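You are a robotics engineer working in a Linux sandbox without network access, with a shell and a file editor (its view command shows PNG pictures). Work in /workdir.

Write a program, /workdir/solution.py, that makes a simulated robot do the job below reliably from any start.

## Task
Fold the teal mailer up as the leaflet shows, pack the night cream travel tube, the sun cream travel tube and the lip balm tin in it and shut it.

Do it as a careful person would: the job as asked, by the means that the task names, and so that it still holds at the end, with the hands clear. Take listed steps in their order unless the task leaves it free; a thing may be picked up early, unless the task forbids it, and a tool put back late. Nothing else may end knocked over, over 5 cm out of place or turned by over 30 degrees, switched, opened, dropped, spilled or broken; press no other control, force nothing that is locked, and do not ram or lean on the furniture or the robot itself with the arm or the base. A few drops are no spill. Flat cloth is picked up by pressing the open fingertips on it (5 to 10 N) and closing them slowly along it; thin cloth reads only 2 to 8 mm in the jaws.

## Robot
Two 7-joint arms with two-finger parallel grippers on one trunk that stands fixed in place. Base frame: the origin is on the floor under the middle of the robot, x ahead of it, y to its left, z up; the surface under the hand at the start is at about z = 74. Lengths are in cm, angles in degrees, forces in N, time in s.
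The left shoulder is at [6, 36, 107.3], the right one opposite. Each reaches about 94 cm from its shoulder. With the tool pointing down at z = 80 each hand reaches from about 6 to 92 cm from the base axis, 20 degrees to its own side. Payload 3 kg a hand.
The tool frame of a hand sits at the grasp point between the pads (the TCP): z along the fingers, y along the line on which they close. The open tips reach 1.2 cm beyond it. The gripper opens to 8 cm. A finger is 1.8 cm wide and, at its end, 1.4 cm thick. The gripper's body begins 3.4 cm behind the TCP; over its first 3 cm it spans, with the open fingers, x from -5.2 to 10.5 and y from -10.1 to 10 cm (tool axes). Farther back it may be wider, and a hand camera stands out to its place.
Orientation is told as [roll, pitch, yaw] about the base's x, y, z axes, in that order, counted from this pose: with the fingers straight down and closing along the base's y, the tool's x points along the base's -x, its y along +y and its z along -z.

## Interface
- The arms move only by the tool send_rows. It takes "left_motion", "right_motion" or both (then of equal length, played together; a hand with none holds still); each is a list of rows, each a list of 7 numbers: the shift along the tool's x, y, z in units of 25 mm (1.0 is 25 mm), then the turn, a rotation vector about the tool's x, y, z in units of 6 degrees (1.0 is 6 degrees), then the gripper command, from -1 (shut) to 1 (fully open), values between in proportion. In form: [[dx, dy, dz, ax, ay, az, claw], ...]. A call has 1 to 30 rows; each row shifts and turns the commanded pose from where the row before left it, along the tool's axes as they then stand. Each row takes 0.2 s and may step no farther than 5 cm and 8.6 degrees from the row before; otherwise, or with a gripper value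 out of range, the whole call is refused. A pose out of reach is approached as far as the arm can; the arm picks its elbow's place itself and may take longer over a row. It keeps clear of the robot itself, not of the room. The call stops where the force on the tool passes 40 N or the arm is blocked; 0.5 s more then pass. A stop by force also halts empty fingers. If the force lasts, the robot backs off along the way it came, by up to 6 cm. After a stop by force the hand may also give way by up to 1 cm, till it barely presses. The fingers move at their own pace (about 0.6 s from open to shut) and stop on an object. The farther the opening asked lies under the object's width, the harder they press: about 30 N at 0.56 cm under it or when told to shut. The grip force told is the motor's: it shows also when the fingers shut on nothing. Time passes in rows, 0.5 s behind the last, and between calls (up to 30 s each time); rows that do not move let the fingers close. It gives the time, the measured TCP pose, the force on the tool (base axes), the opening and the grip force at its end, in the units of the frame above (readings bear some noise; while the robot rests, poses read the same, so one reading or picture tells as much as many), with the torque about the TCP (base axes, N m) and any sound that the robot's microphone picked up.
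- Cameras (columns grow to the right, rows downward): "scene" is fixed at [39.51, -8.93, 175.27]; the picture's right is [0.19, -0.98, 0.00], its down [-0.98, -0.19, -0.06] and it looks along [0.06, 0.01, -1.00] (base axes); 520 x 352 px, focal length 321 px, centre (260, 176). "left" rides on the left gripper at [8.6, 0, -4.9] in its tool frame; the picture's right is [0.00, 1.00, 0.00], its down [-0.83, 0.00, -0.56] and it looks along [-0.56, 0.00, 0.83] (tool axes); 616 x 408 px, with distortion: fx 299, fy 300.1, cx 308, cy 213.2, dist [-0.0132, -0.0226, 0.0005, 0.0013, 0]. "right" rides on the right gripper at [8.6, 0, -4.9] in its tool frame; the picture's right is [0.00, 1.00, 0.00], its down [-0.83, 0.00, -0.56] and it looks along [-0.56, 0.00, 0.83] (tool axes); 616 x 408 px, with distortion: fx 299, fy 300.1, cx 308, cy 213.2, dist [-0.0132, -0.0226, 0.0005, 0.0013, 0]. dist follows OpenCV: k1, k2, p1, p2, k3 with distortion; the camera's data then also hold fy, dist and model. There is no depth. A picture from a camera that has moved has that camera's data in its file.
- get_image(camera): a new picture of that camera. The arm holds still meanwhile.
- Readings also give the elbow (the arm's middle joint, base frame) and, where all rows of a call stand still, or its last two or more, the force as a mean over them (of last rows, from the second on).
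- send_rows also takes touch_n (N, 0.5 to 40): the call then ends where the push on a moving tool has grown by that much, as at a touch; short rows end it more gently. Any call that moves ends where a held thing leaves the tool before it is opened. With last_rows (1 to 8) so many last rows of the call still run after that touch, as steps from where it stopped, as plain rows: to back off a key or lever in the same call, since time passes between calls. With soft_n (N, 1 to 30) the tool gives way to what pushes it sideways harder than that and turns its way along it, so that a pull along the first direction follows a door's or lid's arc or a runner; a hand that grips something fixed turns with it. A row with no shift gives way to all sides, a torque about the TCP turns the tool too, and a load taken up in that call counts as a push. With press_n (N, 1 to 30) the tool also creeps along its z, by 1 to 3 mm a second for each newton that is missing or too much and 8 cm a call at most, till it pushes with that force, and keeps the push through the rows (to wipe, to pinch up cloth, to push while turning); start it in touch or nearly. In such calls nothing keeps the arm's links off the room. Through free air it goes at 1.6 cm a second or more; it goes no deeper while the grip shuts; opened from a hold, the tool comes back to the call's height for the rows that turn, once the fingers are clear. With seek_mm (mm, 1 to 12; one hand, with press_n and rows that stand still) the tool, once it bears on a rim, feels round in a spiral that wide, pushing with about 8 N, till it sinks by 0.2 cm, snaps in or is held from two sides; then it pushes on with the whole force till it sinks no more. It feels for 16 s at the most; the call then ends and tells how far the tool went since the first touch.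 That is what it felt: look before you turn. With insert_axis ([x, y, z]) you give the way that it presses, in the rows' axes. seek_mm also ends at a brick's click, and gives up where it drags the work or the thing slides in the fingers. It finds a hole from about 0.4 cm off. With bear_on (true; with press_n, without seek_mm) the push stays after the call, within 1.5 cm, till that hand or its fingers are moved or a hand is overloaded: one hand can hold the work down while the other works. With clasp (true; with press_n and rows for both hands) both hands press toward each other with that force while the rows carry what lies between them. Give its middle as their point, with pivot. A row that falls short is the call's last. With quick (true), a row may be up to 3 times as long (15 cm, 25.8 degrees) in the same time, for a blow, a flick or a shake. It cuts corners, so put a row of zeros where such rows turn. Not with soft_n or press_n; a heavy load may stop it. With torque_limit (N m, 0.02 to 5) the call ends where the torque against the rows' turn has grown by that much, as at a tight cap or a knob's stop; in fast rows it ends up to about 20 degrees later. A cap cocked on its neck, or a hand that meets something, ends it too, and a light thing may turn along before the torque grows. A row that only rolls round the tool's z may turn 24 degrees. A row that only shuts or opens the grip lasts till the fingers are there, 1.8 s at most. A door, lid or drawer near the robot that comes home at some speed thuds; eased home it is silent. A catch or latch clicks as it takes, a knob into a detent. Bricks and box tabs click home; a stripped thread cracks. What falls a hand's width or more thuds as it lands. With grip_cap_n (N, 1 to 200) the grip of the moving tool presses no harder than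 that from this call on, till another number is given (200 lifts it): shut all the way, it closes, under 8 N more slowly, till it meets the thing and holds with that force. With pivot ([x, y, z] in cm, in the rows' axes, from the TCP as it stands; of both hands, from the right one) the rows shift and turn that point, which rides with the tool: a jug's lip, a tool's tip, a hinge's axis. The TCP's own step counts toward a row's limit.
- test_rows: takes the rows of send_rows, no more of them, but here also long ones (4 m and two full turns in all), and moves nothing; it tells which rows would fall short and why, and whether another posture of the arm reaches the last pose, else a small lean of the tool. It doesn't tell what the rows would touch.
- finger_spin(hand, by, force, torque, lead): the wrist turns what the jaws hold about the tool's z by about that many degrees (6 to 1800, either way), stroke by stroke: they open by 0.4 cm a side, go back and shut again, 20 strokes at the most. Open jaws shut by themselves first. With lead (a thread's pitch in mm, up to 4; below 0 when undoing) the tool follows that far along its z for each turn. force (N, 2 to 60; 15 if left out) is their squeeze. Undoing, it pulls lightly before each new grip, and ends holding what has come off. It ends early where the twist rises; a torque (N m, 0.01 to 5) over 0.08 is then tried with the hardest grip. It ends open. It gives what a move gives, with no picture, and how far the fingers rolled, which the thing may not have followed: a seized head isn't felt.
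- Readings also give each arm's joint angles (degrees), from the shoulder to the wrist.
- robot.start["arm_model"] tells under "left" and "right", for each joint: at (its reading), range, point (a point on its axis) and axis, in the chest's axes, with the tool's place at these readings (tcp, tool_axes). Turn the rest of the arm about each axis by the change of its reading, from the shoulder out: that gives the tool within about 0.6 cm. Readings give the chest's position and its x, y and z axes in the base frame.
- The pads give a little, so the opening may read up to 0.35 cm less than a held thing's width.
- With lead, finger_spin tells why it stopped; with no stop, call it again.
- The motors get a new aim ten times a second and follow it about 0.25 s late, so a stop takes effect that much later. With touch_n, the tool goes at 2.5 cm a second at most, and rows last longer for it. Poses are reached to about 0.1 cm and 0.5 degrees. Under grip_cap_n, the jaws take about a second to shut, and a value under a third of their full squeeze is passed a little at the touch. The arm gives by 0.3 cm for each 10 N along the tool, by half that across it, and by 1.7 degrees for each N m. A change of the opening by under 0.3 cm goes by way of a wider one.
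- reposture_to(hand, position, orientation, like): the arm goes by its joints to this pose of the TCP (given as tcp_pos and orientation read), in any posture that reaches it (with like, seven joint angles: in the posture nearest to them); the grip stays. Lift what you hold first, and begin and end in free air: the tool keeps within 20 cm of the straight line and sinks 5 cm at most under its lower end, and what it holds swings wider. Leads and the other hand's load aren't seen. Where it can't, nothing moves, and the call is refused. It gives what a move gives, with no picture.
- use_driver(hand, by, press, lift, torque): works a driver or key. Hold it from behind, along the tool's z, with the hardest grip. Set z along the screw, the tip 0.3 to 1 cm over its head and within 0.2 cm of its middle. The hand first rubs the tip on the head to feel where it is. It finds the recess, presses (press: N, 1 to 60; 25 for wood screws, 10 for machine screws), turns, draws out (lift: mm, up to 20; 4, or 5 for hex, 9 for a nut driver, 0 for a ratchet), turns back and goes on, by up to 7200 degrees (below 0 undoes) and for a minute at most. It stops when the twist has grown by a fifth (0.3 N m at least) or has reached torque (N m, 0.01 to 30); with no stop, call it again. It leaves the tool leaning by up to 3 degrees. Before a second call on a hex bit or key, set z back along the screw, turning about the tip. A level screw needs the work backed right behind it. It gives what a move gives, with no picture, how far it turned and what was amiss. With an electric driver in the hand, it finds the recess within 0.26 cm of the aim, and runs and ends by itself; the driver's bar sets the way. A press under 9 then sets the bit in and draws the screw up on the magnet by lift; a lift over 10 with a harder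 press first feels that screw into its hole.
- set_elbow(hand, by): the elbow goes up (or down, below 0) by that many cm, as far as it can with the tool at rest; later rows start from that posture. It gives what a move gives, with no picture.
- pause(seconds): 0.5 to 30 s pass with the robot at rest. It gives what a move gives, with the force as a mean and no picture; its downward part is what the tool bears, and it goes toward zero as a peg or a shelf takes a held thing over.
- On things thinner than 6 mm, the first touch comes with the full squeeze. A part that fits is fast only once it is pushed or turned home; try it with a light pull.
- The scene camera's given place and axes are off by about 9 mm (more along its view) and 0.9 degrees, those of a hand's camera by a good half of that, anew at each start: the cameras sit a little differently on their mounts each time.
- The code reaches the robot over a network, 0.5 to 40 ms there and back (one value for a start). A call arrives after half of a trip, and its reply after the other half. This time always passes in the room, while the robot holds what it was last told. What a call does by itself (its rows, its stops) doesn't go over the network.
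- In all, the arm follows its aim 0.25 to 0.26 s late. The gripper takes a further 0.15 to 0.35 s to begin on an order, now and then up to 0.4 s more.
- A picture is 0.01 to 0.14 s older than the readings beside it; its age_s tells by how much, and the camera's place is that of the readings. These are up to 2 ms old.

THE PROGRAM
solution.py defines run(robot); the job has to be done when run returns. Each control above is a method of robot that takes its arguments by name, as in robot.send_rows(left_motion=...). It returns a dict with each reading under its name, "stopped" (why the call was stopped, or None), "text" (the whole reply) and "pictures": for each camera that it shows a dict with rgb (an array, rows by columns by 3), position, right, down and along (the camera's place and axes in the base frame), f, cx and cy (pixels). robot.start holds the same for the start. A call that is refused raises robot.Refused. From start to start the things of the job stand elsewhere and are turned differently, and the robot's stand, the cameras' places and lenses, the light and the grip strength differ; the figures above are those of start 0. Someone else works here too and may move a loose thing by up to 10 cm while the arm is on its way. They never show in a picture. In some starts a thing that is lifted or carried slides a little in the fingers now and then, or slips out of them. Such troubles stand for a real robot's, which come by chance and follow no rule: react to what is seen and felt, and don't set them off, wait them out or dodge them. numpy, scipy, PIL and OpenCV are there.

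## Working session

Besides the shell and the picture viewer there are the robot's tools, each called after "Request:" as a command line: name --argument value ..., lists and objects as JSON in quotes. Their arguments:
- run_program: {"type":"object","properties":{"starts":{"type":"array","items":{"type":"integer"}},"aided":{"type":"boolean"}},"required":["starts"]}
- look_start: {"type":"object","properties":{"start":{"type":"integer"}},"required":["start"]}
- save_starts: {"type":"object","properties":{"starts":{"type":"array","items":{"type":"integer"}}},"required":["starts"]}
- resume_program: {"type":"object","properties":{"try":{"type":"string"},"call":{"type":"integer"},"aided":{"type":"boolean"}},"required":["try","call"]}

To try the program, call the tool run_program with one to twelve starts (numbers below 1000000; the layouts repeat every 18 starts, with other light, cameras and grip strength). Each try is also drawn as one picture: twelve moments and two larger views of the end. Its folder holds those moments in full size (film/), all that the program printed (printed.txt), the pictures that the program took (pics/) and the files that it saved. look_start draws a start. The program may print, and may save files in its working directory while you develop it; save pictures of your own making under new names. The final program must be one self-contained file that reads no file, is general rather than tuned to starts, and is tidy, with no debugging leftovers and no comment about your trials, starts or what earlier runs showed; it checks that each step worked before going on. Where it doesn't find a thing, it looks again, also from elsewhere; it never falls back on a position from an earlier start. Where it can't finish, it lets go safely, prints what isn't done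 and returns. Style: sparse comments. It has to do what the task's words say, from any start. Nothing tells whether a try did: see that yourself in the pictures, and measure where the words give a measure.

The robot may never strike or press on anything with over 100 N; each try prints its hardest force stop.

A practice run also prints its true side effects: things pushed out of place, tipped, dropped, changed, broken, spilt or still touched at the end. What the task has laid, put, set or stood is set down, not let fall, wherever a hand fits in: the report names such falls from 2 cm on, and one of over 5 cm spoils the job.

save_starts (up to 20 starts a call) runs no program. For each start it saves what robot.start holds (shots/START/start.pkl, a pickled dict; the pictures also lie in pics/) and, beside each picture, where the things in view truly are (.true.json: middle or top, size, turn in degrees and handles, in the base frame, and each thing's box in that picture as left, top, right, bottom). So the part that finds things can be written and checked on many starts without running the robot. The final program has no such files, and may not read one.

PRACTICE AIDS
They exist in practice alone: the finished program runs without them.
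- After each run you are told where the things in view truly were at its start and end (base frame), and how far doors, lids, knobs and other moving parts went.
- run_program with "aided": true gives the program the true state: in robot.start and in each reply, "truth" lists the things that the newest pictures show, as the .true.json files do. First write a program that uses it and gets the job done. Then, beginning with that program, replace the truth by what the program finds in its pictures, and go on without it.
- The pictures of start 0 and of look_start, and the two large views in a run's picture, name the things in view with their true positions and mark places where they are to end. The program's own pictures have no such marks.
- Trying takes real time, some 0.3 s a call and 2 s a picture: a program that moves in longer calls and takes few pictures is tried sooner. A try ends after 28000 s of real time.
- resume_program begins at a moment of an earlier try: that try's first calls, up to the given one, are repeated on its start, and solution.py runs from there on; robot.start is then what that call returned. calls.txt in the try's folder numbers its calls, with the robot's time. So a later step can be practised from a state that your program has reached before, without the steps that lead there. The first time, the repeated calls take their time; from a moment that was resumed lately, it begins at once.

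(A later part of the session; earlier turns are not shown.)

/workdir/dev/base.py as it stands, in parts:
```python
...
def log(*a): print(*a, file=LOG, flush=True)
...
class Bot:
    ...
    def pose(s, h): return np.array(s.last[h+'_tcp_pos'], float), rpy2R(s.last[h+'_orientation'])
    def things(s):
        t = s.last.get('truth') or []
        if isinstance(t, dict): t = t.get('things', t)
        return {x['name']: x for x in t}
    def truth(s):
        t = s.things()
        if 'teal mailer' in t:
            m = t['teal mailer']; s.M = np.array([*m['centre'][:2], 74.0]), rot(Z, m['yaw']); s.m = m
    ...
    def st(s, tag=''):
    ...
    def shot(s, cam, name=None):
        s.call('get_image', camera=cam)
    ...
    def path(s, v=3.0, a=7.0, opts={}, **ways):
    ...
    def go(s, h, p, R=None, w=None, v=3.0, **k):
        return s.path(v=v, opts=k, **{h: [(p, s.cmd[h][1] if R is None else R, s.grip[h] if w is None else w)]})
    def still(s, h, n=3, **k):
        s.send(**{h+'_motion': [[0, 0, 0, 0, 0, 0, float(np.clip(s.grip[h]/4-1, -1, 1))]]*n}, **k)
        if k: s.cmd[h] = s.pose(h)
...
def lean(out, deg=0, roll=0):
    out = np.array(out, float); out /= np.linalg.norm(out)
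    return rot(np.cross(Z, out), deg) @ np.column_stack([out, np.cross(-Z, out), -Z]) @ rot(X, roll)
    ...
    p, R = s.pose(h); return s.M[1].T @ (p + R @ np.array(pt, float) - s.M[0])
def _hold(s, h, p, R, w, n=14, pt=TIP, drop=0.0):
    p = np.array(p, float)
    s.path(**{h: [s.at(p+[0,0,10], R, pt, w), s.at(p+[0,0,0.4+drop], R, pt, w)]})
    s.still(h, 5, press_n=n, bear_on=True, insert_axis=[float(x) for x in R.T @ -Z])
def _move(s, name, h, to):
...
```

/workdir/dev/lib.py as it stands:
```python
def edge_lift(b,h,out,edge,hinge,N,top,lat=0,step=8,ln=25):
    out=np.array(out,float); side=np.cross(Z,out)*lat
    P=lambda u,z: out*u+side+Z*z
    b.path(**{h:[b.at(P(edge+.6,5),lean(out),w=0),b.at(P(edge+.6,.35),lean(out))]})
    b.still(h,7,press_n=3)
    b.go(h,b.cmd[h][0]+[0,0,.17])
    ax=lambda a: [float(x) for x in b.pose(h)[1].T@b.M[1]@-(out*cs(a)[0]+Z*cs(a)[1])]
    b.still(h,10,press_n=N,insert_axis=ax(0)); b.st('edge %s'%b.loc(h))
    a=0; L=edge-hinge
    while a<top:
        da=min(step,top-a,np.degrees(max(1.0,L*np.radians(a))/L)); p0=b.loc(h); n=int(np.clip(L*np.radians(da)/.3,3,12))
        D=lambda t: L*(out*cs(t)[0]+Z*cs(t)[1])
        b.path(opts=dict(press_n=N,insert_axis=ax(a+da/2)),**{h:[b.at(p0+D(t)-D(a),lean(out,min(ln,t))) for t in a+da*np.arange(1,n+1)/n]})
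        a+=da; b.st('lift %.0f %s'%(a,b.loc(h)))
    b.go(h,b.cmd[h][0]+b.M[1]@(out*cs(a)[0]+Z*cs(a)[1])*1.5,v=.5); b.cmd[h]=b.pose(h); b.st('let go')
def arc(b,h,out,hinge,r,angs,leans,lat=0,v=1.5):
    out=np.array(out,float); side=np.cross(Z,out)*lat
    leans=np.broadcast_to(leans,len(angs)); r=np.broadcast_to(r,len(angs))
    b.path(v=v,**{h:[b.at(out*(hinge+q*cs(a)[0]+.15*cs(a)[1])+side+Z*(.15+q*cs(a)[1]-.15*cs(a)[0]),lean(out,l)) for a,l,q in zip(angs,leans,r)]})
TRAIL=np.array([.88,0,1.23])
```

```bash
cd /workdir; dev/l 170
```

```text
/workdir/runs/020_start15/
[6] edge [  0.05 -10.94   0.1 ] t=27.7 r:[  0.05 -11.82   1.33] f[ -0.3 -10.2   0. ] w0.01 M[57.2, -15.3, 74.1],0,0 
[7] lift 10 [  0.12 -10.62   1.06] t=28.8 r:[  0.12 -11.7    2.12] f[ 0.1 -8.  -0.6] w0.01 M[57.2, -15.1, 74.1],0,0 F=9
[8] lift 20 [  0.14 -10.29   2.  ] t=29.9 r:[  0.13 -11.54   2.85] f[ 3.1 -8.9 -0.9] w0.01 M[57.2, -15.0, 74.1],0,0 F=19
[9] lift 30 [ 0.16 -9.86  2.85] t=31.1 r:[  0.17 -11.18   3.6 ] f[ 1.4 -9.2  0.2] w0.01 M[57.2, -15.0, 74.1],1,0 F=29
[10] lift 40 [ 0.15 -9.33  3.62] t=32.2 r:[  0.14 -10.65   4.36] f[ -1.1 -10.2   1.9] w0.01 M[57.2, -15.0, 74.1],1,0 F=38
[11] lift 50 [ 0.14 -8.57  4.37] t=33.4 r:[ 0.15 -9.89  5.11] f[-1.  -9.4  3.2] w0.01 M[57.2, -15.0, 74.1],1,0 F=50
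[12] lift 55 [ 0.14 -8.12  4.68] t=34.5 r:[ 0.14 -9.44  5.43] f[-1.9 -8.2  5.3] w0.01 M[57.2, -15.0, 74.1],1,0 F=55
[13] let go t=35.6 r:[ 0.04 -9.33  5.44] f[ 0.1 -0.6  0.4] w0.01 M[57.2, -15.1, 74.1],0,0 F=24 STOP:stopped in row 3 (left hand): the force on the tool passed its limit a
[19] under t=43.1 r:[  0.12 -11.64   1.89] f[0.5 1.1 0.3] w3.99 M[57.3, -15.1, 74.1],1,0 F=24 STOP:stopped in row 2 (left hand): the force on the tool passed its limit at
[20] arc 45 t=44.8 r:[  0.02 -10.35   3.86] f[-0.3 -2.8 -0.2] w3.99 M[57.3, -14.6, 74.5],1,4 F=34 B=4
[21] arc 90 t=46.6 r:[-0.09 -7.38  5.14] f[ 0.3 -6.5  0.2] w3.99 M[57.2, -13.2, 74.5],1,4 F=56 B=4
[22] arc 135 t=48.3 r:[-0.   -4.27  3.95] f[ 1.  -8.4 -1.2] w3.99 M[57.2, -12.4, 74.6],1,5 F=90 B=5 lo=1 ro=1
[23] arc 150 t=50.0 r:[-0.03 -3.2   3.09] f[-0.4 -2.6 -1.9] w3.99 M[57.2, -10.1, 74.2],1,1 F=66 B=1
[24] arc 160 t=51.8 r:[-0.08 -2.74  2.3 ] f[-0.6 -1.2 -1.4] w3.99 M[57.2, -9.7, 74.2],1,0 F=58
[25] arc 170 t=54.3 r:[-0.03 -2.68  1.55] f[-0.2 -0.8  0.4] w3.99 M[57.2, -9.3, 74.2],1,0 F=52
[26] arc 176 t=56.0 r:[-0.01 -2.7   1.51] f[-1.  -3.2 10.1] w3.96 M[57.2, -9.3, 74.2],1,0 F=51
[27] back t=59.0 r:[-0.01 -9.47  4.39] f[0.4 0.1 0.9] w4.0 M[57.2, -9.0, 74.1],1,0 F=44
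```

```bash
cd /workdir; grep -n STOP runs/020_start15/log.txt | sed 's/.*STOP//' | cut -c1-500; cat > dev/t.py <<'E'
def run(robot):
    b = Bot(robot); b.show=['left']; b.dec=0
    b.truth()
    for name,p,ln,w,n,bear in (('lean30',[0,4.8,.3],32,8,14,1),('lean30 nobear',[0,4.8,.3],32,8,14,0),('vertical',[0,0,.3],0,8,14,1),('lean30 w6',[0,0,.3],30,6,14,1),('lean15',[0,0,.3],15,6,14,1)):
        R=lean(Y,ln); p=np.array(p,float)
        b.path(left=[b.at(p+[0,0,2],R,TRAIL,w),b.at(p+[0,0,.4],R,TRAIL,w)])
        b.still('left',7,press_n=n,insert_axis=[float(x) for x in R.T@-Z],**({'bear_on':True} if bear else {}))
        fs=[]
        for i in range(10):
            b.go('right',b.cmd['right'][0]+[0,0,2*(-1)**i],v=.4)
            fs.append(('S' if b.last['stopped'] else '')+'%.0f/%.0f'%(b.last['left_ft_force'][2],np.hypot(*b.last['left_ft_force'][:2])))
        log(name,*fs, b.loc('left',TRAIL))
        b.go('left',b.cmd['left'][0]+[0,0,2]); b.cmd['left']=b.pose('left')
E
cat dev/base.py dev/lib.py dev/t.py > solution.py
```

```text
:stopped in row 3 (left hand): the force on the tool passed its limit at 40 N (the readings are from after the stop); the commanded pose is now the measured one
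:stopped in row 2 (left hand): the force on the tool passed its limit at 40 N (the readings are from after the stop); the commanded pose is now the measured one
```

Request:
resume_program --try "015_start15" --call 7 --aided true

```text
start 15: the program ran to its end; ended at 117 s after 65 calls; force stops 0; side effects: none; picture: runs/021_start15/film.png
truly, at the start (base frame, cm): teal mailer middle [57.1, -15.5, 74.1], turned 0.0 degrees; night cream travel tube middle [54.8, 29.0, 74.8], turned -119.0 degrees; teal mailer inside top [57.0, -15.1, 74.3], turned 0.0 degrees; sun cream travel tube middle [58.4, -36.7, 74.8], turned -87.0 degrees; lip balm tin middle [77.8, -37.0, 74.9], turned -126.0 degrees; teal mailer tuck flap middle [56.9, 9.1, 74.1], turned to -0.0 degrees (shut 90.0, open 0.0); teal mailer lid middle [56.9, 1.2, 74.1], turned to -0.0 degrees (shut 90.0, open 0.0); teal mailer left lid wing middle [46.7, 1.2, 74.1], turned to 0.0 degrees (shut 90.0, open 0.0); teal mailer front wall middle [57.1, -23.8, 74.1], turned to 0.0 degrees (shut 90.0, open 0.0); teal mailer left front ear middle [45.6, -23.8, 74.1], turned to -0.0 degrees (shut 90.0, open 0.0); teal mailer right lid wing middle [67.1, 1.4, 74.1], turned to 0.0 degrees (shut 90.0, open 0.0); teal mailer back wall middle [57.0, -7.0, 74.1], turned to -0.0 degrees (shut 90.0, open 0.0); teal mailer left back ear middle [45.5, -7.3, 74.1], turned to 0.0 degrees (shut 90.0, open 0.0); teal mailer right front ear middle [68.6, -23.6, 74.1], turned to -0.0 degrees (shut 90.0, open 0.0); teal mailer left outer wall middle [45.0, -15.6, 74.1], turned to -0.0 degrees (shut 90.0, open 0.0); teal mailer left wall top middle [41.9, -15.6, 74.1], turned to -0.0 degrees (shut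 90.0, open 0.0)
truly, at the end (base frame, cm): teal mailer middle [57.4, -15.7, 74.2], turned 1.0 degrees; night cream travel tube middle [54.8, 29.0, 74.8], turned -119.0 degrees; teal mailer inside top [57.4, -15.3, 74.3], turned 1.0 degrees; sun cream travel tube middle [52.0, -50.1, 74.8], turned -88.0 degrees; lip balm tin middle [77.8, -37.0, 74.9], turned -126.0 degrees; teal mailer front wall middle [57.5, -24.1, 74.2], turned to 0.1 degrees (shut 90.0, open 0.0); teal mailer back wall middle [57.3, -7.3, 74.2], turned to 0.0 degrees (shut 90.0, open 0.0); teal mailer left outer wall middle [45.3, -15.8, 74.2], turned to 0.0 degrees (shut 90.0, open 0.0); teal mailer right outer wall middle [69.5, -15.6, 74.2], turned to 0.0 degrees (shut 90.0, open 0.0); teal mailer left front ear middle [46.0, -24.1, 74.2], turned to 0.0 degrees (shut 90.0, open 0.0); teal mailer left back ear middle [45.8, -7.5, 74.2], turned to 0.0 degrees (shut 90.0, open 0.0); teal mailer right front ear middle [68.9, -23.8, 74.2], turned to 0.0 degrees (shut 90.0, open 0.0); teal mailer right back ear middle [68.8, -7.3, 74.2], turned to 0.0 degrees (shut 90.0, open 0.0); teal mailer left wall top middle [42.2, -15.8, 74.2], turned to -0.0 degrees (shut 90.0, open 0.0); teal mailer right wall top middle [72.6, -15.5, 74.2], turned to -0.0 degrees (shut 90.0, open 0.0); teal mailer lid middle [57.2, 1.0, 74.2], turned to -0.0 degrees (shut 90.0, open 0.0)
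truly, parts that move: teal mailer tuck flap turns from 90 (shut) to 0 (open) degrees: -0 at the start, -0 to -0 on the way, -0 at the end; teal mailer lid turns from 90 (shut) to 0 (open) degrees: -0 at the start, -0 to -0 on the way, -0 at the end; teal mailer left lid wing turns from 90 (shut) to 0 (open) degrees: 0 at the start, 0 to 0 on the way, -0 at the end; teal mailer front wall turns from 90 (shut) to 0 (open) degrees: 0 at the start, 0 to 0.1 on the way, 0.1 at the end; teal mailer left front ear turns from 90 (shut) to 0 (open) degrees: -0 at the start, -0 to -0 on the way, 0 at the end; teal mailer right lid wing turns from 90 (shut) to 0 (open) degrees: 0 at the start, 0 to 0 on the way, 0 at the end; teal mailer back wall turns from 90 (shut) to 0 (open) degrees: -0 at the start, -0 to 0.1 on the way, 0 at the end; teal mailer left back ear turns from 90 (shut) to 0 (open) degrees: 0 at the start, 0 to 0 on the way, 0 at the end
```

```bash
cd /workdir; dev/l 170
```

```text
/workdir/runs/021_start15/
lean30 14/3 15/3 14/3 15/3 15/3 14/3 14/3 15/3 14/3 15/3 [0.17 4.93 0.27]
lean30 nobear 14/4 14/4 14/3 15/3 15/3 14/4 14/3 15/2 14/2 13/3 [0.04 4.72 0.29]
vertical 14/4 15/4 14/4 15/3 14/3 14/3 15/3 14/2 14/3 15/3 [ 0.05 -0.16  0.28]
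lean30 w6 14/3 15/3 14/3 15/2 13/2 14/3 14/2 14/3 13/2 14/3 [ 0.09 -0.17  0.25]
lean15 14/3 15/3 14/3 15/3 13/2 15/2 14/2 15/4 14/3 15/3 [ 0.19 -0.14  0.26]
```

```bash
cd /workdir; sed -n '20,27p' runs/020_start15/calls.txt; cat > dev/t.py <<'E'
def run(robot):
    b = Bot(robot); b.show=['left']; b.dec=0
    b.truth(); b.st('start')
    for i in range(4): b.still('right',1); b.st('still')
    b.path(right=[b.at([0,-12.5,1.2],lean(-Y,30),w=4),b.at([0,-10.3,1.2],lean(-Y,30))]); b.st('under')
    for a0,a1 in((15,45),(45,90),(90,135),(135,150),(150,160),(160,170),(170,176)):
        b.show=['right']
        A=np.linspace(a0,a1,6); arc(b,'right',-Y,5.65,np.interp(A,[15,60,130,170],[4.8,4.4,4.4,4.6]),A,np.interp(A,[130,170],[30,35]),v=.8); b.st('arc %d'%a1)
    A=np.linspace(176,60,12); arc(b,'right',-Y,5.65,4.4,A,30); b.st('back')
E
cat dev/base.py dev/lib.py dev/t.py > solution.py
```

```text
20 35.6 s send_rows
21 37.2 s send_rows
22 38.1 s send_rows
23 38.2 s get_image
24 40.3 s send_rows
25 41.8 s send_rows
26 43.1 s send_rows
27 44.8 s send_rows
```

Request:
resume_program --try "020_start15" --call 25 --aided true

```text
start 15: the program ran to its end; ended at 59 s after 13 calls; force stops 2, the hardest at 44 N; side effects: gift box is still touched; gift box front is still touched; picture: runs/022_start15/film.png
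truly, at the start (base frame, cm): teal mailer middle [57.1, -15.5, 74.1], turned 0.0 degrees; night cream travel tube middle [54.8, 29.0, 74.8], turned -119.0 degrees; teal mailer inside top [57.0, -15.1, 74.3], turned 0.0 degrees; sun cream travel tube middle [58.4, -36.7, 74.8], turned -87.0 degrees; lip balm tin middle [77.8, -37.0, 74.9], turned -126.0 degrees; teal mailer tuck flap middle [56.9, 9.1, 74.1], turned to -0.0 degrees (shut 90.0, open 0.0); teal mailer lid middle [56.9, 1.2, 74.1], turned to -0.0 degrees (shut 90.0, open 0.0); teal mailer left lid wing middle [46.7, 1.2, 74.1], turned to 0.0 degrees (shut 90.0, open 0.0); teal mailer front wall middle [57.1, -23.8, 74.1], turned to 0.0 degrees (shut 90.0, open 0.0); teal mailer left front ear middle [45.6, -23.8, 74.1], turned to -0.0 degrees (shut 90.0, open 0.0); teal mailer right lid wing middle [67.1, 1.4, 74.1], turned to 0.0 degrees (shut 90.0, open 0.0); teal mailer back wall middle [57.0, -7.0, 74.1], turned to -0.0 degrees (shut 90.0, open 0.0); teal mailer left back ear middle [45.5, -7.3, 74.1], turned to 0.0 degrees (shut 90.0, open 0.0); teal mailer right front ear middle [68.6, -23.6, 74.1], turned to -0.0 degrees (shut 90.0, open 0.0); teal mailer left outer wall middle [45.0, -15.6, 74.1], turned to -0.0 degrees (shut 90.0, open 0.0); teal mailer left wall top middle [41.9, -15.6, 74.1], turned to -0.0 degrees (shut 90.0, open 0.0)
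truly, at the end (base frame, cm): teal mailer middle [57.5, -15.0, 74.1], turned 1.0 degrees; night cream travel tube middle [54.8, 29.0, 74.8], turned -119.0 degrees; teal mailer inside top [57.5, -14.6, 74.3], turned 1.0 degrees; sun cream travel tube middle [52.0, -50.1, 74.8], turned -88.0 degrees; lip balm tin middle [77.8, -37.0, 74.9], turned -126.0 degrees; teal mailer front wall middle [57.5, -18.1, 75.1], turned to 159.7 degrees (shut 90.0, open 0.0); teal mailer back wall middle [57.3, -6.6, 74.2], turned to 0.0 degrees (shut 90.0, open 0.0); teal mailer right front ear middle [67.1, -18.9, 77.3], turned to -76.7 degrees (shut 90.0, open 0.0); teal mailer left front ear middle [48.0, -19.2, 77.3], turned to -76.7 degrees (shut 90.0, open 0.0); teal mailer left back ear middle [45.9, -6.9, 74.2], turned to 0.1 degrees (shut 90.0, open 0.0); teal mailer lid middle [57.2, 1.6, 74.2], turned to -0.0 degrees (shut 90.0, open 0.0); teal mailer right back ear middle [68.8, -6.5, 74.2], turned to 0.1 degrees (shut 90.0, open 0.0); teal mailer right outer wall middle [69.6, -14.8, 74.2], turned to 0.2 degrees (shut 90.0, open 0.0); teal mailer left outer wall middle [45.4, -15.2, 74.2], turned to 0.1 degrees (shut 90.0, open 0.0); teal mailer right wall top middle [72.7, -14.7, 74.2], turned to -0.0 degrees (shut 90.0, open 0.0); teal mailer left wall top middle [42.3, -15.3, 74.2], turned to -0.0 degrees (shut 90.0, open 0.0)
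truly, parts that move: teal mailer tuck flap turns from 90 (shut) to 0 (open) degrees: -0 at the start, -0 to -0 on the way, -0 at the end; teal mailer lid turns from 90 (shut) to 0 (open) degrees: -0 at the start, -0.1 to -0 on the way, -0 at the end; teal mailer left lid wing turns from 90 (shut) to 0 (open) degrees: 0 at the start, 0 to 0 on the way, 0 at the end; teal mailer front wall turns from 90 (shut) to 0 (open) degrees: 0 at the start, 0 to 160.5 on the way, 159.7 at the end; teal mailer left front ear turns from 90 (shut) to 0 (open) degrees: -0 at the start, -76.9 to -0 on the way, -76.7 at the end; teal mailer right lid wing turns from 90 (shut) to 0 (open) degrees: 0 at the start, 0 to 0 on the way, 0 at the end; teal mailer back wall turns from 90 (shut) to 0 (open) degrees: -0 at the start, -0 to 2.2 on the way, 0 at the end; teal mailer left back ear turns from 90 (shut) to 0 (open) degrees: 0 at the start, 0 to 0.1 on the way, 0.1 at the end
```

```bash
cd /workdir; dev/l 170
```

```text
/workdir/runs/022_start15/
[0] start t=41.2 l:[-0.21  4.54  1.78] f[-1.8 -1.1 14.7] w7.96 M[57.3, -15.2, 74.1],1,0 F=23
[1] still t=42.0 l:[-0.21  4.54  1.78] f[-1.5 -0.1 13.8] w7.96 M[57.3, -15.2, 74.1],1,0 F=23
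[2] still t=42.7 l:[-0.21  4.54  1.78] f[-2.1  0.  13.7] w7.96 M[57.3, -15.2, 74.1],1,0 F=23
[3] still t=43.4 l:[-0.21  4.54  1.78] f[-1.9 -0.2 13.8] w7.96 M[57.3, -15.2, 74.1],1,0 F=23
[4] still t=44.2 l:[-0.2   4.54  1.78] f[-1.7 -0.4 13.7] w7.96 M[57.3, -15.2, 74.1],1,0 F=23
[5] under t=45.5 l:[-0.2   4.54  1.78] f[-1.5 -0.9 13.9] w7.97 M[57.3, -15.2, 74.1],1,0 F=23
[6] arc 45 t=47.2 r:[ -0.02 -10.49   3.89] f[-1.3 -4.5  0.8] w3.97 M[57.3, -15.2, 74.2],1,0 F=45
[7] arc 90 t=48.9 r:[ 0.01 -7.47  5.16] f[-1.4 -5.6  0.1] w3.97 M[57.3, -15.1, 74.4],1,2 F=82 B=2
[8] arc 135 t=50.7 r:[ 0.01 -4.09  4.13] f[ 1.1 -4.5 -0.2] w3.97 M[57.3, -15.1, 74.2],1,0 F=132
[9] arc 150 t=52.4 r:[ 0.05 -3.49  3.49] f[-1. -7. 10.] w3.97 M[57.4, -15.1, 74.1],1,0 F=143 lfe=-15 rfe=-15
[10] arc 160 t=54.1 r:[ 0.04 -3.31  3.16] f[-5.2 -9.6 20.7] w3.97 M[57.4, -15.1, 74.1],1,0 F=148 lfe=-30 rfe=-30
[11] arc 170 t=55.9 r:[ 0.04 -3.02  2.65] f[-4.1 -9.7 28.3] w3.97 M[57.4, -15.1, 74.1],1,0 F=160 lfe=-76 rfe=-76
[12] arc 176 t=57.5 r:[ 0.2  -3.06  2.9 ] f[-0.  -1.9 10.8] w4.02 M[57.5, -15.0, 74.1],1,0 F=155 lfe=-62 rfe=-62 STOP:stopped in row 6 (right hand): the force on the tool
[13] back t=58.6 r:[ 0.19 -2.88  2.65] f[-1.8 -2.  22.1] w4.02 M[57.5, -15.0, 74.1],1,0 F=160 lfe=-77 rfe=-77 STOP:stopped in row 3 (right hand): the force on the tool pa
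```

```bash
cd /workdir
python3 - <<'E'
s=open('/workdir/dev/base.py').read()
s=s.replace("s.still(h, 5, press_n=n, bear_on=True, insert_axis","s.still(h, 7, press_n=n, insert_axis")
s=s.replace("def _hold(s, h, p, R, w, n=14, pt=TIP, drop=0.0):","def _hold(s, h, p, R, w, n=14, pt=TIP, drop=0.0, up=10):").replace("s.at(p+[0,0,10], R, pt, w)","s.at(p+[0,0,up], R, pt, w)")
s+='''
def _rel(s, h, d):
    s.go(h, s.cmd[h][0]+s.M[1]@np.array(d,float)); s.cmd[h]=s.pose(h)
Bot.rel = _rel
'''
open('/workdir/dev/base.py','w').write(s)
s=open('/workdir/dev/lib.py').read()
s=s.replace("a+=da; b.st('lift %.0f %s'%(a,b.loc(h)))","a+=da\n        if getattr(b,'verb',1) or b.last['stopped']: b.st('lift %.0f %s'%(a,b.loc(h)))")
open('/workdir/dev/lib.py','w').write(s)
E
cat > dev/t.py <<'E'
def run(robot):
    b = Bot(robot); b.show=['right']; b.dec=0; b.verb=0
    b.truth()
    b.hold('left',[0,-.5,.3],lean(Y,30),8,14,pt=TRAIL)
    edge_lift(b,'right',-Y,11.1,5.65,9,55,step=10)
    b.path(right=[b.at([0,-13,3],lean(-Y,30))])
    b.rel('left',[0,0,1]); b.shot('scene'); b.truth()
    b.hold('left',[0,4.8,.3],lean(Y,32),8,14,pt=TRAIL,up=1)
    b.path(right=[b.at([0,-12.5,1.2],lean(-Y,30),w=4),b.at([0,-10.3,1.2],lean(-Y,30))]); b.st('under')
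    A=np.linspace(15,125,20); arc(b,'right',-Y,5.65,np.interp(A,[15,60,130,170],[4.8,4.4,4.4,4.6]),A,30,v=.8); b.st('arc')
    for a in (135,139,143): arc(b,'right',-Y,5.65,4.4,[a],30,v=.3); b.st('arc %d'%a)
    A=np.linspace(140,60,10); arc(b,'right',-Y,5.65,4.4,A,30); b.st('back')
    b.rel('right',[0,-5,12]); b.rel('left',[0,15,12]); b.shot('scene'); b.truth(); b.st('front done')
    b.show=['left']; b.verb=1
    b.hold('right',[-14.6,-2.3,.3],lean(-X,33),3.5,14,pt=TRAIL,up=14)
    edge_lift(b,'left',Y,27,5.65,4,45,lat=3,step=12)
    b.st('rest')
    B=b.things()['teal mailer back wall']['now'] if 'teal mailer back wall' in b.things() else 20
    b.path(left=[b.at([-3,30,12],lean(Y,30)),b.at([-3,29,4],lean(Y,40)),b.at([-3,25.3,4],lean(Y,40))]); b.st('under')
    for a0,a1 in((12,45),(45,90),(90,125),(125,135),(135,142),(142,148)):
        A=np.linspace(a0,a1,6); arc(b,'left',Y,5.65,np.interp(A,[12,45,80,125],[20,19.5,19,13]),A,np.interp(A,[90,140],[40,30]),lat=3,v=2); b.st('arc %d'%a1)
    A=np.linspace(148,60,12); arc(b,'left',Y,5.65,np.interp(A,[80,125],[19,13]),A,np.interp(A,[90,140],[40,30]),lat=3,v=3); b.st('back')
    b.rel('left',[0,8,3]); b.rel('right',[-3,0,10]); b.shot('scene'); b.st('done')
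E
cat dev/base.py dev/lib.py dev/t.py > solution.py
```

```text
(no output)
```

Request:
resume_program --try "015_start15" --call 7 --aided true

```text
start 15: the program ran to its end; ended at 106 s after 51 calls; force stops 0; side effects: none; picture: runs/023_start15/film.png
truly, at the start (base frame, cm): teal mailer middle [57.1, -15.5, 74.1], turned 0.0 degrees; night cream travel tube middle [54.8, 29.0, 74.8], turned -119.0 degrees; teal mailer inside top [57.0, -15.1, 74.3], turned 0.0 degrees; sun cream travel tube middle [58.4, -36.7, 74.8], turned -87.0 degrees; lip balm tin middle [77.8, -37.0, 74.9], turned -126.0 degrees; teal mailer tuck flap middle [56.9, 9.1, 74.1], turned to -0.0 degrees (shut 90.0, open 0.0); teal mailer lid middle [56.9, 1.2, 74.1], turned to -0.0 degrees (shut 90.0, open 0.0); teal mailer left lid wing middle [46.7, 1.2, 74.1], turned to 0.0 degrees (shut 90.0, open 0.0); teal mailer front wall middle [57.1, -23.8, 74.1], turned to 0.0 degrees (shut 90.0, open 0.0); teal mailer left front ear middle [45.6, -23.8, 74.1], turned to -0.0 degrees (shut 90.0, open 0.0); teal mailer right lid wing middle [67.1, 1.4, 74.1], turned to 0.0 degrees (shut 90.0, open 0.0); teal mailer back wall middle [57.0, -7.0, 74.1], turned to -0.0 degrees (shut 90.0, open 0.0); teal mailer left back ear middle [45.5, -7.3, 74.1], turned to 0.0 degrees (shut 90.0, open 0.0); teal mailer right front ear middle [68.6, -23.6, 74.1], turned to -0.0 degrees (shut 90.0, open 0.0); teal mailer left outer wall middle [45.0, -15.6, 74.1], turned to -0.0 degrees (shut 90.0, open 0.0); teal mailer left wall top middle [41.9, -15.6, 74.1], turned to -0.0 degrees (shut 90.0, open 0.0)
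truly, at the end (base frame, cm): teal mailer middle [57.2, -15.1, 74.2], turned 0.0 degrees; night cream travel tube middle [54.8, 29.0, 74.8], turned -119.0 degrees; teal mailer inside top [57.2, -14.7, 74.3], turned 0.0 degrees; sun cream travel tube middle [52.0, -50.1, 74.8], turned -88.0 degrees; lip balm tin middle [77.8, -37.0, 74.9], turned -126.0 degrees; teal mailer left front ear middle [45.7, -21.5, 76.7], turned to -1.0 degrees (shut 90.0, open 0.0); teal mailer left inner wall middle [39.0, -15.1, 74.2], turned to -0.0 degrees (shut 90.0, open 0.0); teal mailer left wall top middle [42.0, -15.1, 74.2], turned to 1.2 degrees (shut 90.0, open 0.0); teal mailer left outer wall middle [45.1, -15.1, 74.2], turned to -0.1 degrees (shut 90.0, open 0.0); teal mailer left back ear middle [45.7, -6.9, 74.2], turned to 0.0 degrees (shut 90.0, open 0.0); teal mailer front wall middle [57.2, -21.5, 76.8], turned to 73.8 degrees (shut 90.0, open 0.0); teal mailer tuck flap middle [57.1, 9.4, 74.2], turned to 1.0 degrees (shut 90.0, open 0.0); teal mailer lid middle [57.1, 1.6, 74.2], turned to -0.4 degrees (shut 90.0, open 0.0); teal mailer left lid wing middle [46.9, 1.6, 74.2], turned to -0.0 degrees (shut 90.0, open 0.0); teal mailer back wall middle [57.1, -6.7, 74.2], turned to 0.2 degrees (shut 90.0, open 0.0); teal mailer right lid wing middle [67.3, 1.7, 74.2], turned to 0.0 degrees (shut 90.0, open 0.0)
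truly, parts that move: teal mailer tuck flap turns from 90 (shut) to 0 (open) degrees: -0 at the start, -0 to 3.8 on the way, 1 at the end; teal mailer lid turns from 90 (shut) to 0 (open) degrees: -0 at the start, -0.4 to 11.6 on the way, -0.4 at the end; teal mailer left lid wing turns from 90 (shut) to 0 (open) degrees: 0 at the start, 0 to 0 on the way, -0 at the end; teal mailer front wall turns from 90 (shut) to 0 (open) degrees: 0 at the start, 0 to 137.5 on the way, 73.8 at the end; teal mailer left front ear turns from 90 (shut) to 0 (open) degrees: -0 at the start, -5 to -0 on the way, -1 at the end; teal mailer right lid wing turns from 90 (shut) to 0 (open) degrees: 0 at the start, 0 to 0.1 on the way, 0 at the end; teal mailer back wall turns from 90 (shut) to 0 (open) degrees: -0 at the start, -0 to 11.4 on the way, 0.2 at the end; teal mailer left back ear turns from 90 (shut) to 0 (open) degrees: 0 at the start, 0 to 0 on the way, 0 at the end
```

```bash
cd /workdir; dev/l 170
```

```text
/workdir/runs/023_start15/
[6] edge [  0.07 -10.91   0.09] t=28.1 r:[  0.06 -11.79   1.32] f[ 1.  -9.1  0.2] w0.02 M[57.1, -15.3, 74.1],0,0 
[13] let go t=36.2 r:[  0.05 -10.05   6.36] f[ 0.  -0.1  0.1] w0.02 M[57.2, -15.2, 74.1],1,0 F=24
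[19] under t=42.4 r:[  0.06 -11.66   1.91] f[ 0.   0.3 -0.4] w4.0 M[57.2, -15.2, 74.1],1,0 F=24
[20] arc t=47.0 r:[ 0.09 -4.8   4.58] f[-0.3 -3.5  1.2] w4.02 M[57.3, -15.2, 74.1],1,0 F=122
[21] arc 135 t=48.1 r:[ 0.1  -4.18  4.09] f[ 2.2 -3.3  2.1] w4.03 M[57.3, -15.2, 74.1],1,0 F=133
[22] arc 139 t=49.0 r:[ 0.08 -4.03  3.97] f[-0.6 -4.   3.2] w4.01 M[57.3, -15.2, 74.1],1,0 F=135 lfe=-1 rfe=-1
[23] arc 143 t=50.0 r:[ 0.09 -3.88  3.83] f[-1.5 -4.3  5.4] w4.01 M[57.3, -15.2, 74.1],1,0 F=138 lfe=-5 rfe=-5
[24] back t=52.5 r:[ 0.03 -9.39  4.54] f[-0.1  0.   0.1] w4.01 M[57.3, -15.2, 74.1],1,0 F=74 lfe=-1 rfe=-1
[27] front done t=56.1 r:[ -0.07 -14.69  16.45] f[ 0.2 -0.1 -0.6] w4.01 M[57.2, -15.0, 74.2],1,0 F=74 lfe=-1 rfe=-1
[33] edge [-2.96 27.05  0.06] t=71.2 l:[-2.96 27.93  1.29] f[1.2 2.8 0.3] w0.01 M[57.2, -15.0, 74.2],1,0 F=74 lfe=-1 lt=1
[34] lift 3 [-2.97 27.03  0.99] t=72.3 l:[-2.97 27.96  2.18] f[1.3 4.7 0.1] w0.01 M[57.2, -15.0, 74.2],1,0 F=74 B=1 L=1 lfe=-1 lt=1
[35] lift 5 [-2.96 26.91  2.05] t=73.5 l:[-2.96 27.91  3.19] f[1.4 3.9 0.6] w0.01 M[57.2, -15.0, 74.2],1,0 F=74 B=3 L=3 lfe=-1 lt=1
[36] lift 11 [-2.96 26.59  4.06] t=75.2 l:[-2.96 27.68  5.11] f[ 0.9  5.2 -0.4] w0.01 M[57.2, -15.0, 74.2],0,0 F=74 B=6 L=6 T=2 lfe=-1 lt=1
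[37] lift 21 [-3.   25.39  7.87] t=78.1 l:[-3.   26.66  8.69] f[ 0.   1.  -0.1] w0.01 M[57.3, -15.1, 74.2],0,0 F=74 B=11 L=12 T=4 lfe=-1 lt=1
[38] lift 33 [-2.96 21.75 11.15] t=81.1 l:[-2.96 23.07 11.89] f[ 0.8 -0.4 -0.7] w0.01 M[57.3, -15.1, 74.2],0,0 F=74 T=1 lfe=-1 lt=1
[39] lift 45 [-3.   17.66 13.33] t=84.0 l:[-3.   18.98 14.07] f[ 1.  -0.5 -0.2] w0.01 M[57.3, -15.1, 74.2],0,0 F=74 T=1 lfe=-1 lt=1
[40] let go t=85.2 l:[-2.99 20.07 15.03] f[-0.  -0.2 -0.1] w0.01 M[57.3, -15.1, 74.2],0,0 F=74 T=1 lfe=-1 lt=1
[40] rest t=85.2 l:[-2.99 20.07 15.03] f[-0.  -0.2 -0.1] w0.01 M[57.3, -15.1, 74.2],0,0 F=74 T=1 lfe=-1 lt=1
[41] under t=87.5 l:[-3.08 26.67  4.43] f[ 1.3 -0.1  0.1] w0.01 M[57.2, -15.1, 74.2],0,0 F=74 T=1 lfe=-1 lt=1
[42] arc 45 t=90.2 l:[-3.08 20.88 14.31] f[-0.3 -0.6  0.2] w0.01 M[57.2, -15.1, 74.2],0,0 F=74 T=1 lfe=-1 lt=1
[43] arc 90 t=93.0 l:[-2.9   7.17 18.23] f[ 0.1 -0.2  0.4] w0.01 M[57.2, -15.1, 74.2],0,0 F=74 lfe=-1 lt=1
[44] arc 125 t=95.3 l:[-2.96 -0.25 11.47] f[0.5 0.9 0.1] w0.01 M[57.2, -15.1, 74.2],0,0 F=74 lfe=-1 rfe=-1 lt=1
[45] arc 135 t=97.1 l:[-2.93 -2.15 10.08] f[-0.3 -0.2 -0.9] w0.01 M[57.2, -15.1, 74.2],0,0 F=74 lfe=-1 rfe=-1 lt=1
[46] arc 142 t=98.8 l:[-2.98 -3.28  8.86] f[-0.7 -1.3 -0.5] w0.01 M[57.2, -15.1, 74.2],0,0 F=74 lfe=-1 rfe=-1 lt=1
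[47] arc 148 t=100.5 l:[-2.96 -4.01  7.82] f[0.2 0.2 0.6] w0.01 M[57.2, -15.1, 74.2],0,0 F=74 lfe=-1 rfe=-1 lt=1
[48] back t=103.5 l:[-3.02 16.63 16.95] f[-0.3 -0.2 -0.1] w0.01 M[57.2, -15.0, 74.2],0,0 F=74 T=1 lfe=-1 lt=1
[51] done t=106.0 l:[-2.95 24.67 19.98] f[-0.2  0.2  0.4] w0.01 M[57.2, -15.1, 74.2],0,0 F=74 T=1 lfe=-1 lt=1
```

```bash
cd /workdir; cat > dev/t.py <<'E'
def run(robot):
    b = Bot(robot); b.show=['left']; b.dec=0; b.verb=0
    b.truth()
    b.hold('right',[0,17.5,.3],lean(-Y,30),8,14,pt=TRAIL)
    edge_lift(b,'left',Y,27,22.1,8,58,step=12)
    b.path(left=[b.at([-3,30,3],lean(Y,33))])
    b.rel('right',[0,0,12]); b.shot('scene'); b.truth()
    b.hold('right',[-14.6,-2.3,.3],lean(-X,33),3.5,14,pt=TRAIL,up=14)
    b.path(left=[b.at([-3,29,1.2],lean(Y,33),w=3),b.at([-3,26,1.2],lean(Y,33))]); b.st('under')
    for a0,a1 in((3,12),(12,25),(25,45),(45,90),(90,125),(125,135),(135,142),(142,148)):
        A=np.linspace(a0,a1,6); arc(b,'left',Y,5.65,np.interp(A,[3,25,45,90,125],[20.3,19.3,18.5,17,12]),A,np.interp(A,[3,20,90,140],[33,50,50,30]),lat=3,v=2); b.st('arc %d'%a1)
    A=np.linspace(148,60,12); arc(b,'left',Y,5.65,np.interp(A,[90,125],[17,12]),A,np.interp(A,[90,140],[50,30]),lat=3,v=3); b.st('back')
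    b.rel('left',[0,8,3]); b.rel('right',[-3,0,10]); b.shot('scene'); b.st('done')
E
cat dev/base.py dev/lib.py dev/t.py > solution.py
```

```text
(no output)
```

Request:
resume_program --try "023_start15" --call 34 --aided true

```text
start 15: the program ran to its end; ended at 105 s after 30 calls; force stops 0; side effects: none; picture: runs/024_start15/film.png
truly, at the start (base frame, cm): teal mailer middle [57.1, -15.5, 74.1], turned 0.0 degrees; night cream travel tube middle [54.8, 29.0, 74.8], turned -119.0 degrees; teal mailer inside top [57.0, -15.1, 74.3], turned 0.0 degrees; sun cream travel tube middle [58.4, -36.7, 74.8], turned -87.0 degrees; lip balm tin middle [77.8, -37.0, 74.9], turned -126.0 degrees; teal mailer tuck flap middle [56.9, 9.1, 74.1], turned to -0.0 degrees (shut 90.0, open 0.0); teal mailer lid middle [56.9, 1.2, 74.1], turned to -0.0 degrees (shut 90.0, open 0.0); teal mailer left lid wing middle [46.7, 1.2, 74.1], turned to 0.0 degrees (shut 90.0, open 0.0); teal mailer front wall middle [57.1, -23.8, 74.1], turned to 0.0 degrees (shut 90.0, open 0.0); teal mailer left front ear middle [45.6, -23.8, 74.1], turned to -0.0 degrees (shut 90.0, open 0.0); teal mailer right lid wing middle [67.1, 1.4, 74.1], turned to 0.0 degrees (shut 90.0, open 0.0); teal mailer back wall middle [57.0, -7.0, 74.1], turned to -0.0 degrees (shut 90.0, open 0.0); teal mailer left back ear middle [45.5, -7.3, 74.1], turned to 0.0 degrees (shut 90.0, open 0.0); teal mailer right front ear middle [68.6, -23.6, 74.1], turned to -0.0 degrees (shut 90.0, open 0.0); teal mailer left outer wall middle [45.0, -15.6, 74.1], turned to -0.0 degrees (shut 90.0, open 0.0); teal mailer left wall top middle [41.9, -15.6, 74.1], turned to -0.0 degrees (shut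 90.0, open 0.0)
truly, at the end (base frame, cm): teal mailer middle [57.4, -15.1, 74.2], turned 1.0 degrees; night cream travel tube middle [54.8, 29.0, 74.8], turned -119.0 degrees; teal mailer inside top [57.4, -14.7, 74.3], turned 1.0 degrees; sun cream travel tube middle [52.0, -50.1, 74.8], turned -88.0 degrees; lip balm tin middle [77.8, -37.0, 74.9], turned -126.0 degrees; teal mailer left front ear middle [46.0, -21.8, 76.7], turned to -1.0 degrees (shut 90.0, open 0.0); teal mailer left inner wall middle [39.1, -15.4, 74.2], turned to -0.0 degrees (shut 90.0, open 0.0); teal mailer left wall top middle [42.2, -15.4, 74.2], turned to 1.0 degrees (shut 90.0, open 0.0); teal mailer left outer wall middle [45.3, -15.3, 74.2], turned to -0.0 degrees (shut 90.0, open 0.0); teal mailer back wall middle [57.2, -6.7, 74.2], turned to -0.0 degrees (shut 90.0, open 0.0); teal mailer left back ear middle [45.7, -7.1, 74.2], turned to 0.0 degrees (shut 90.0, open 0.0); teal mailer lid middle [57.1, 1.5, 74.2], turned to 0.0 degrees (shut 90.0, open 0.0); teal mailer front wall middle [57.5, -21.5, 76.8], turned to 73.6 degrees (shut 90.0, open 0.0); teal mailer left lid wing middle [46.8, 1.5, 74.2], turned to 0.1 degrees (shut 90.0, open 0.0); teal mailer right back ear middle [68.7, -6.6, 74.2], turned to 0.1 degrees (shut 90.0, open 0.0); teal mailer right outer wall middle [69.5, -14.9, 74.2], turned to 0.0 degrees (shut 90.0, open 0.0)
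truly, parts that move: teal mailer tuck flap turns from 90 (shut) to 0 (open) degrees: -0 at the start, -0 to 19.4 on the way, 2.7 at the end; teal mailer lid turns from 90 (shut) to 0 (open) degrees: -0 at the start, -0 to -0 on the way, 0 at the end; teal mailer left lid wing turns from 90 (shut) to 0 (open) degrees: 0 at the start, 0 to 0.1 on the way, 0.1 at the end; teal mailer front wall turns from 90 (shut) to 0 (open) degrees: 0 at the start, 0 to 137.5 on the way, 73.6 at the end; teal mailer left front ear turns from 90 (shut) to 0 (open) degrees: -0 at the start, -5.2 to -0 on the way, -1 at the end; teal mailer right lid wing turns from 90 (shut) to 0 (open) degrees: 0 at the start, 0 to 0.1 on the way, 0.1 at the end; teal mailer back wall turns from 90 (shut) to 0 (open) degrees: -0 at the start, -0.1 to 0.4 on the way, -0 at the end; teal mailer left back ear turns from 90 (shut) to 0 (open) degrees: 0 at the start, 0 to 0 on the way, 0 at the end
```

```bash
cd /workdir; dev/l 170
```

```text
/workdir/runs/024_start15/
[6] edge [ 0.15 26.89 -0.  ] t=68.5 l:[ 0.14 27.76  1.23] f[0.5 6.9 0.7] w0.0 M[57.3, -15.0, 74.1],1,0 
[12] let go t=75.5 l:[ 0.02 23.93  4.32] f[-0.7  0.6 -0.1] w0.0 M[57.4, -15.1, 74.2],1,0 T=3
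[18] under t=87.8 l:[-3.03 27.42  1.95] f[-0.3  0.  -0.3] w3.02 M[57.4, -15.1, 74.2],1,0 F=74 T=3 lfe=-1 lt=1
[19] arc 12 t=89.5 l:[-3.03 26.64  4.53] f[0.1 1.  1. ] w3.02 M[57.4, -15.1, 74.2],1,0 F=74 T=3 lfe=-1 lt=1
[20] arc 25 t=91.3 l:[-2.96 24.67  8.34] f[-0.3  0.1 -0.2] w3.02 M[57.4, -15.1, 74.2],1,0 F=74 T=3 lfe=-1 lt=1
[21] arc 45 t=93.0 l:[-2.99 20.23 13.38] f[ 0.1 -0.4 -0.6] w3.02 M[57.4, -15.1, 74.2],1,0 F=74 T=3 lfe=-1 lt=1
[22] arc 90 t=95.8 l:[-3.04  7.27 17.34] f[0.  0.4 1.2] w3.02 M[57.4, -15.1, 74.2],1,0 F=74 lfe=-1 lt=1
[23] arc 125 t=98.0 l:[-2.93  0.4  10.57] f[0.3 0.3 0.1] w3.02 M[57.4, -15.1, 74.2],1,0 F=74 lfe=-1 rfe=-1 lt=1
[24] arc 135 t=100.1 l:[-2.94 -1.2   9.3 ] f[ 0.5  0.4 -0.2] w3.02 M[57.4, -15.1, 74.2],1,0 F=74 lfe=-1 rfe=-1 lt=1
[25] arc 142 t=101.2 l:[-2.97 -1.3   9.2 ] f[ 1.5 -0.4  0.4] w3.02 M[57.4, -15.1, 74.2],1,0 F=74 lfe=-1 rfe=-1 lt=1 | left hand out of reach, approached as far as the arm
[26] arc 148 t=102.0 l:[-2.97 -1.3   9.21] f[ 0.1 -0.6  0.3] w3.02 M[57.4, -15.1, 74.2],1,0 F=74 lfe=-1 rfe=-1 lt=1 | left hand out of reach, approached as far as the arm
[27] back t=102.7 l:[-2.97 -1.3   9.2 ] f[-0.1  0.9 -0.3] w3.02 M[57.4, -15.1, 74.2],1,0 F=74 lfe=-1 rfe=-1 lt=1 | left hand out of reach, approached as far as the arm ca
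[30] done t=105.3 l:[-2.95  6.7  12.33] f[ 0.5 -0.6  1.5] w3.02 M[57.4, -15.1, 74.2],1,0 F=74 lfe=-1 lt=1
```

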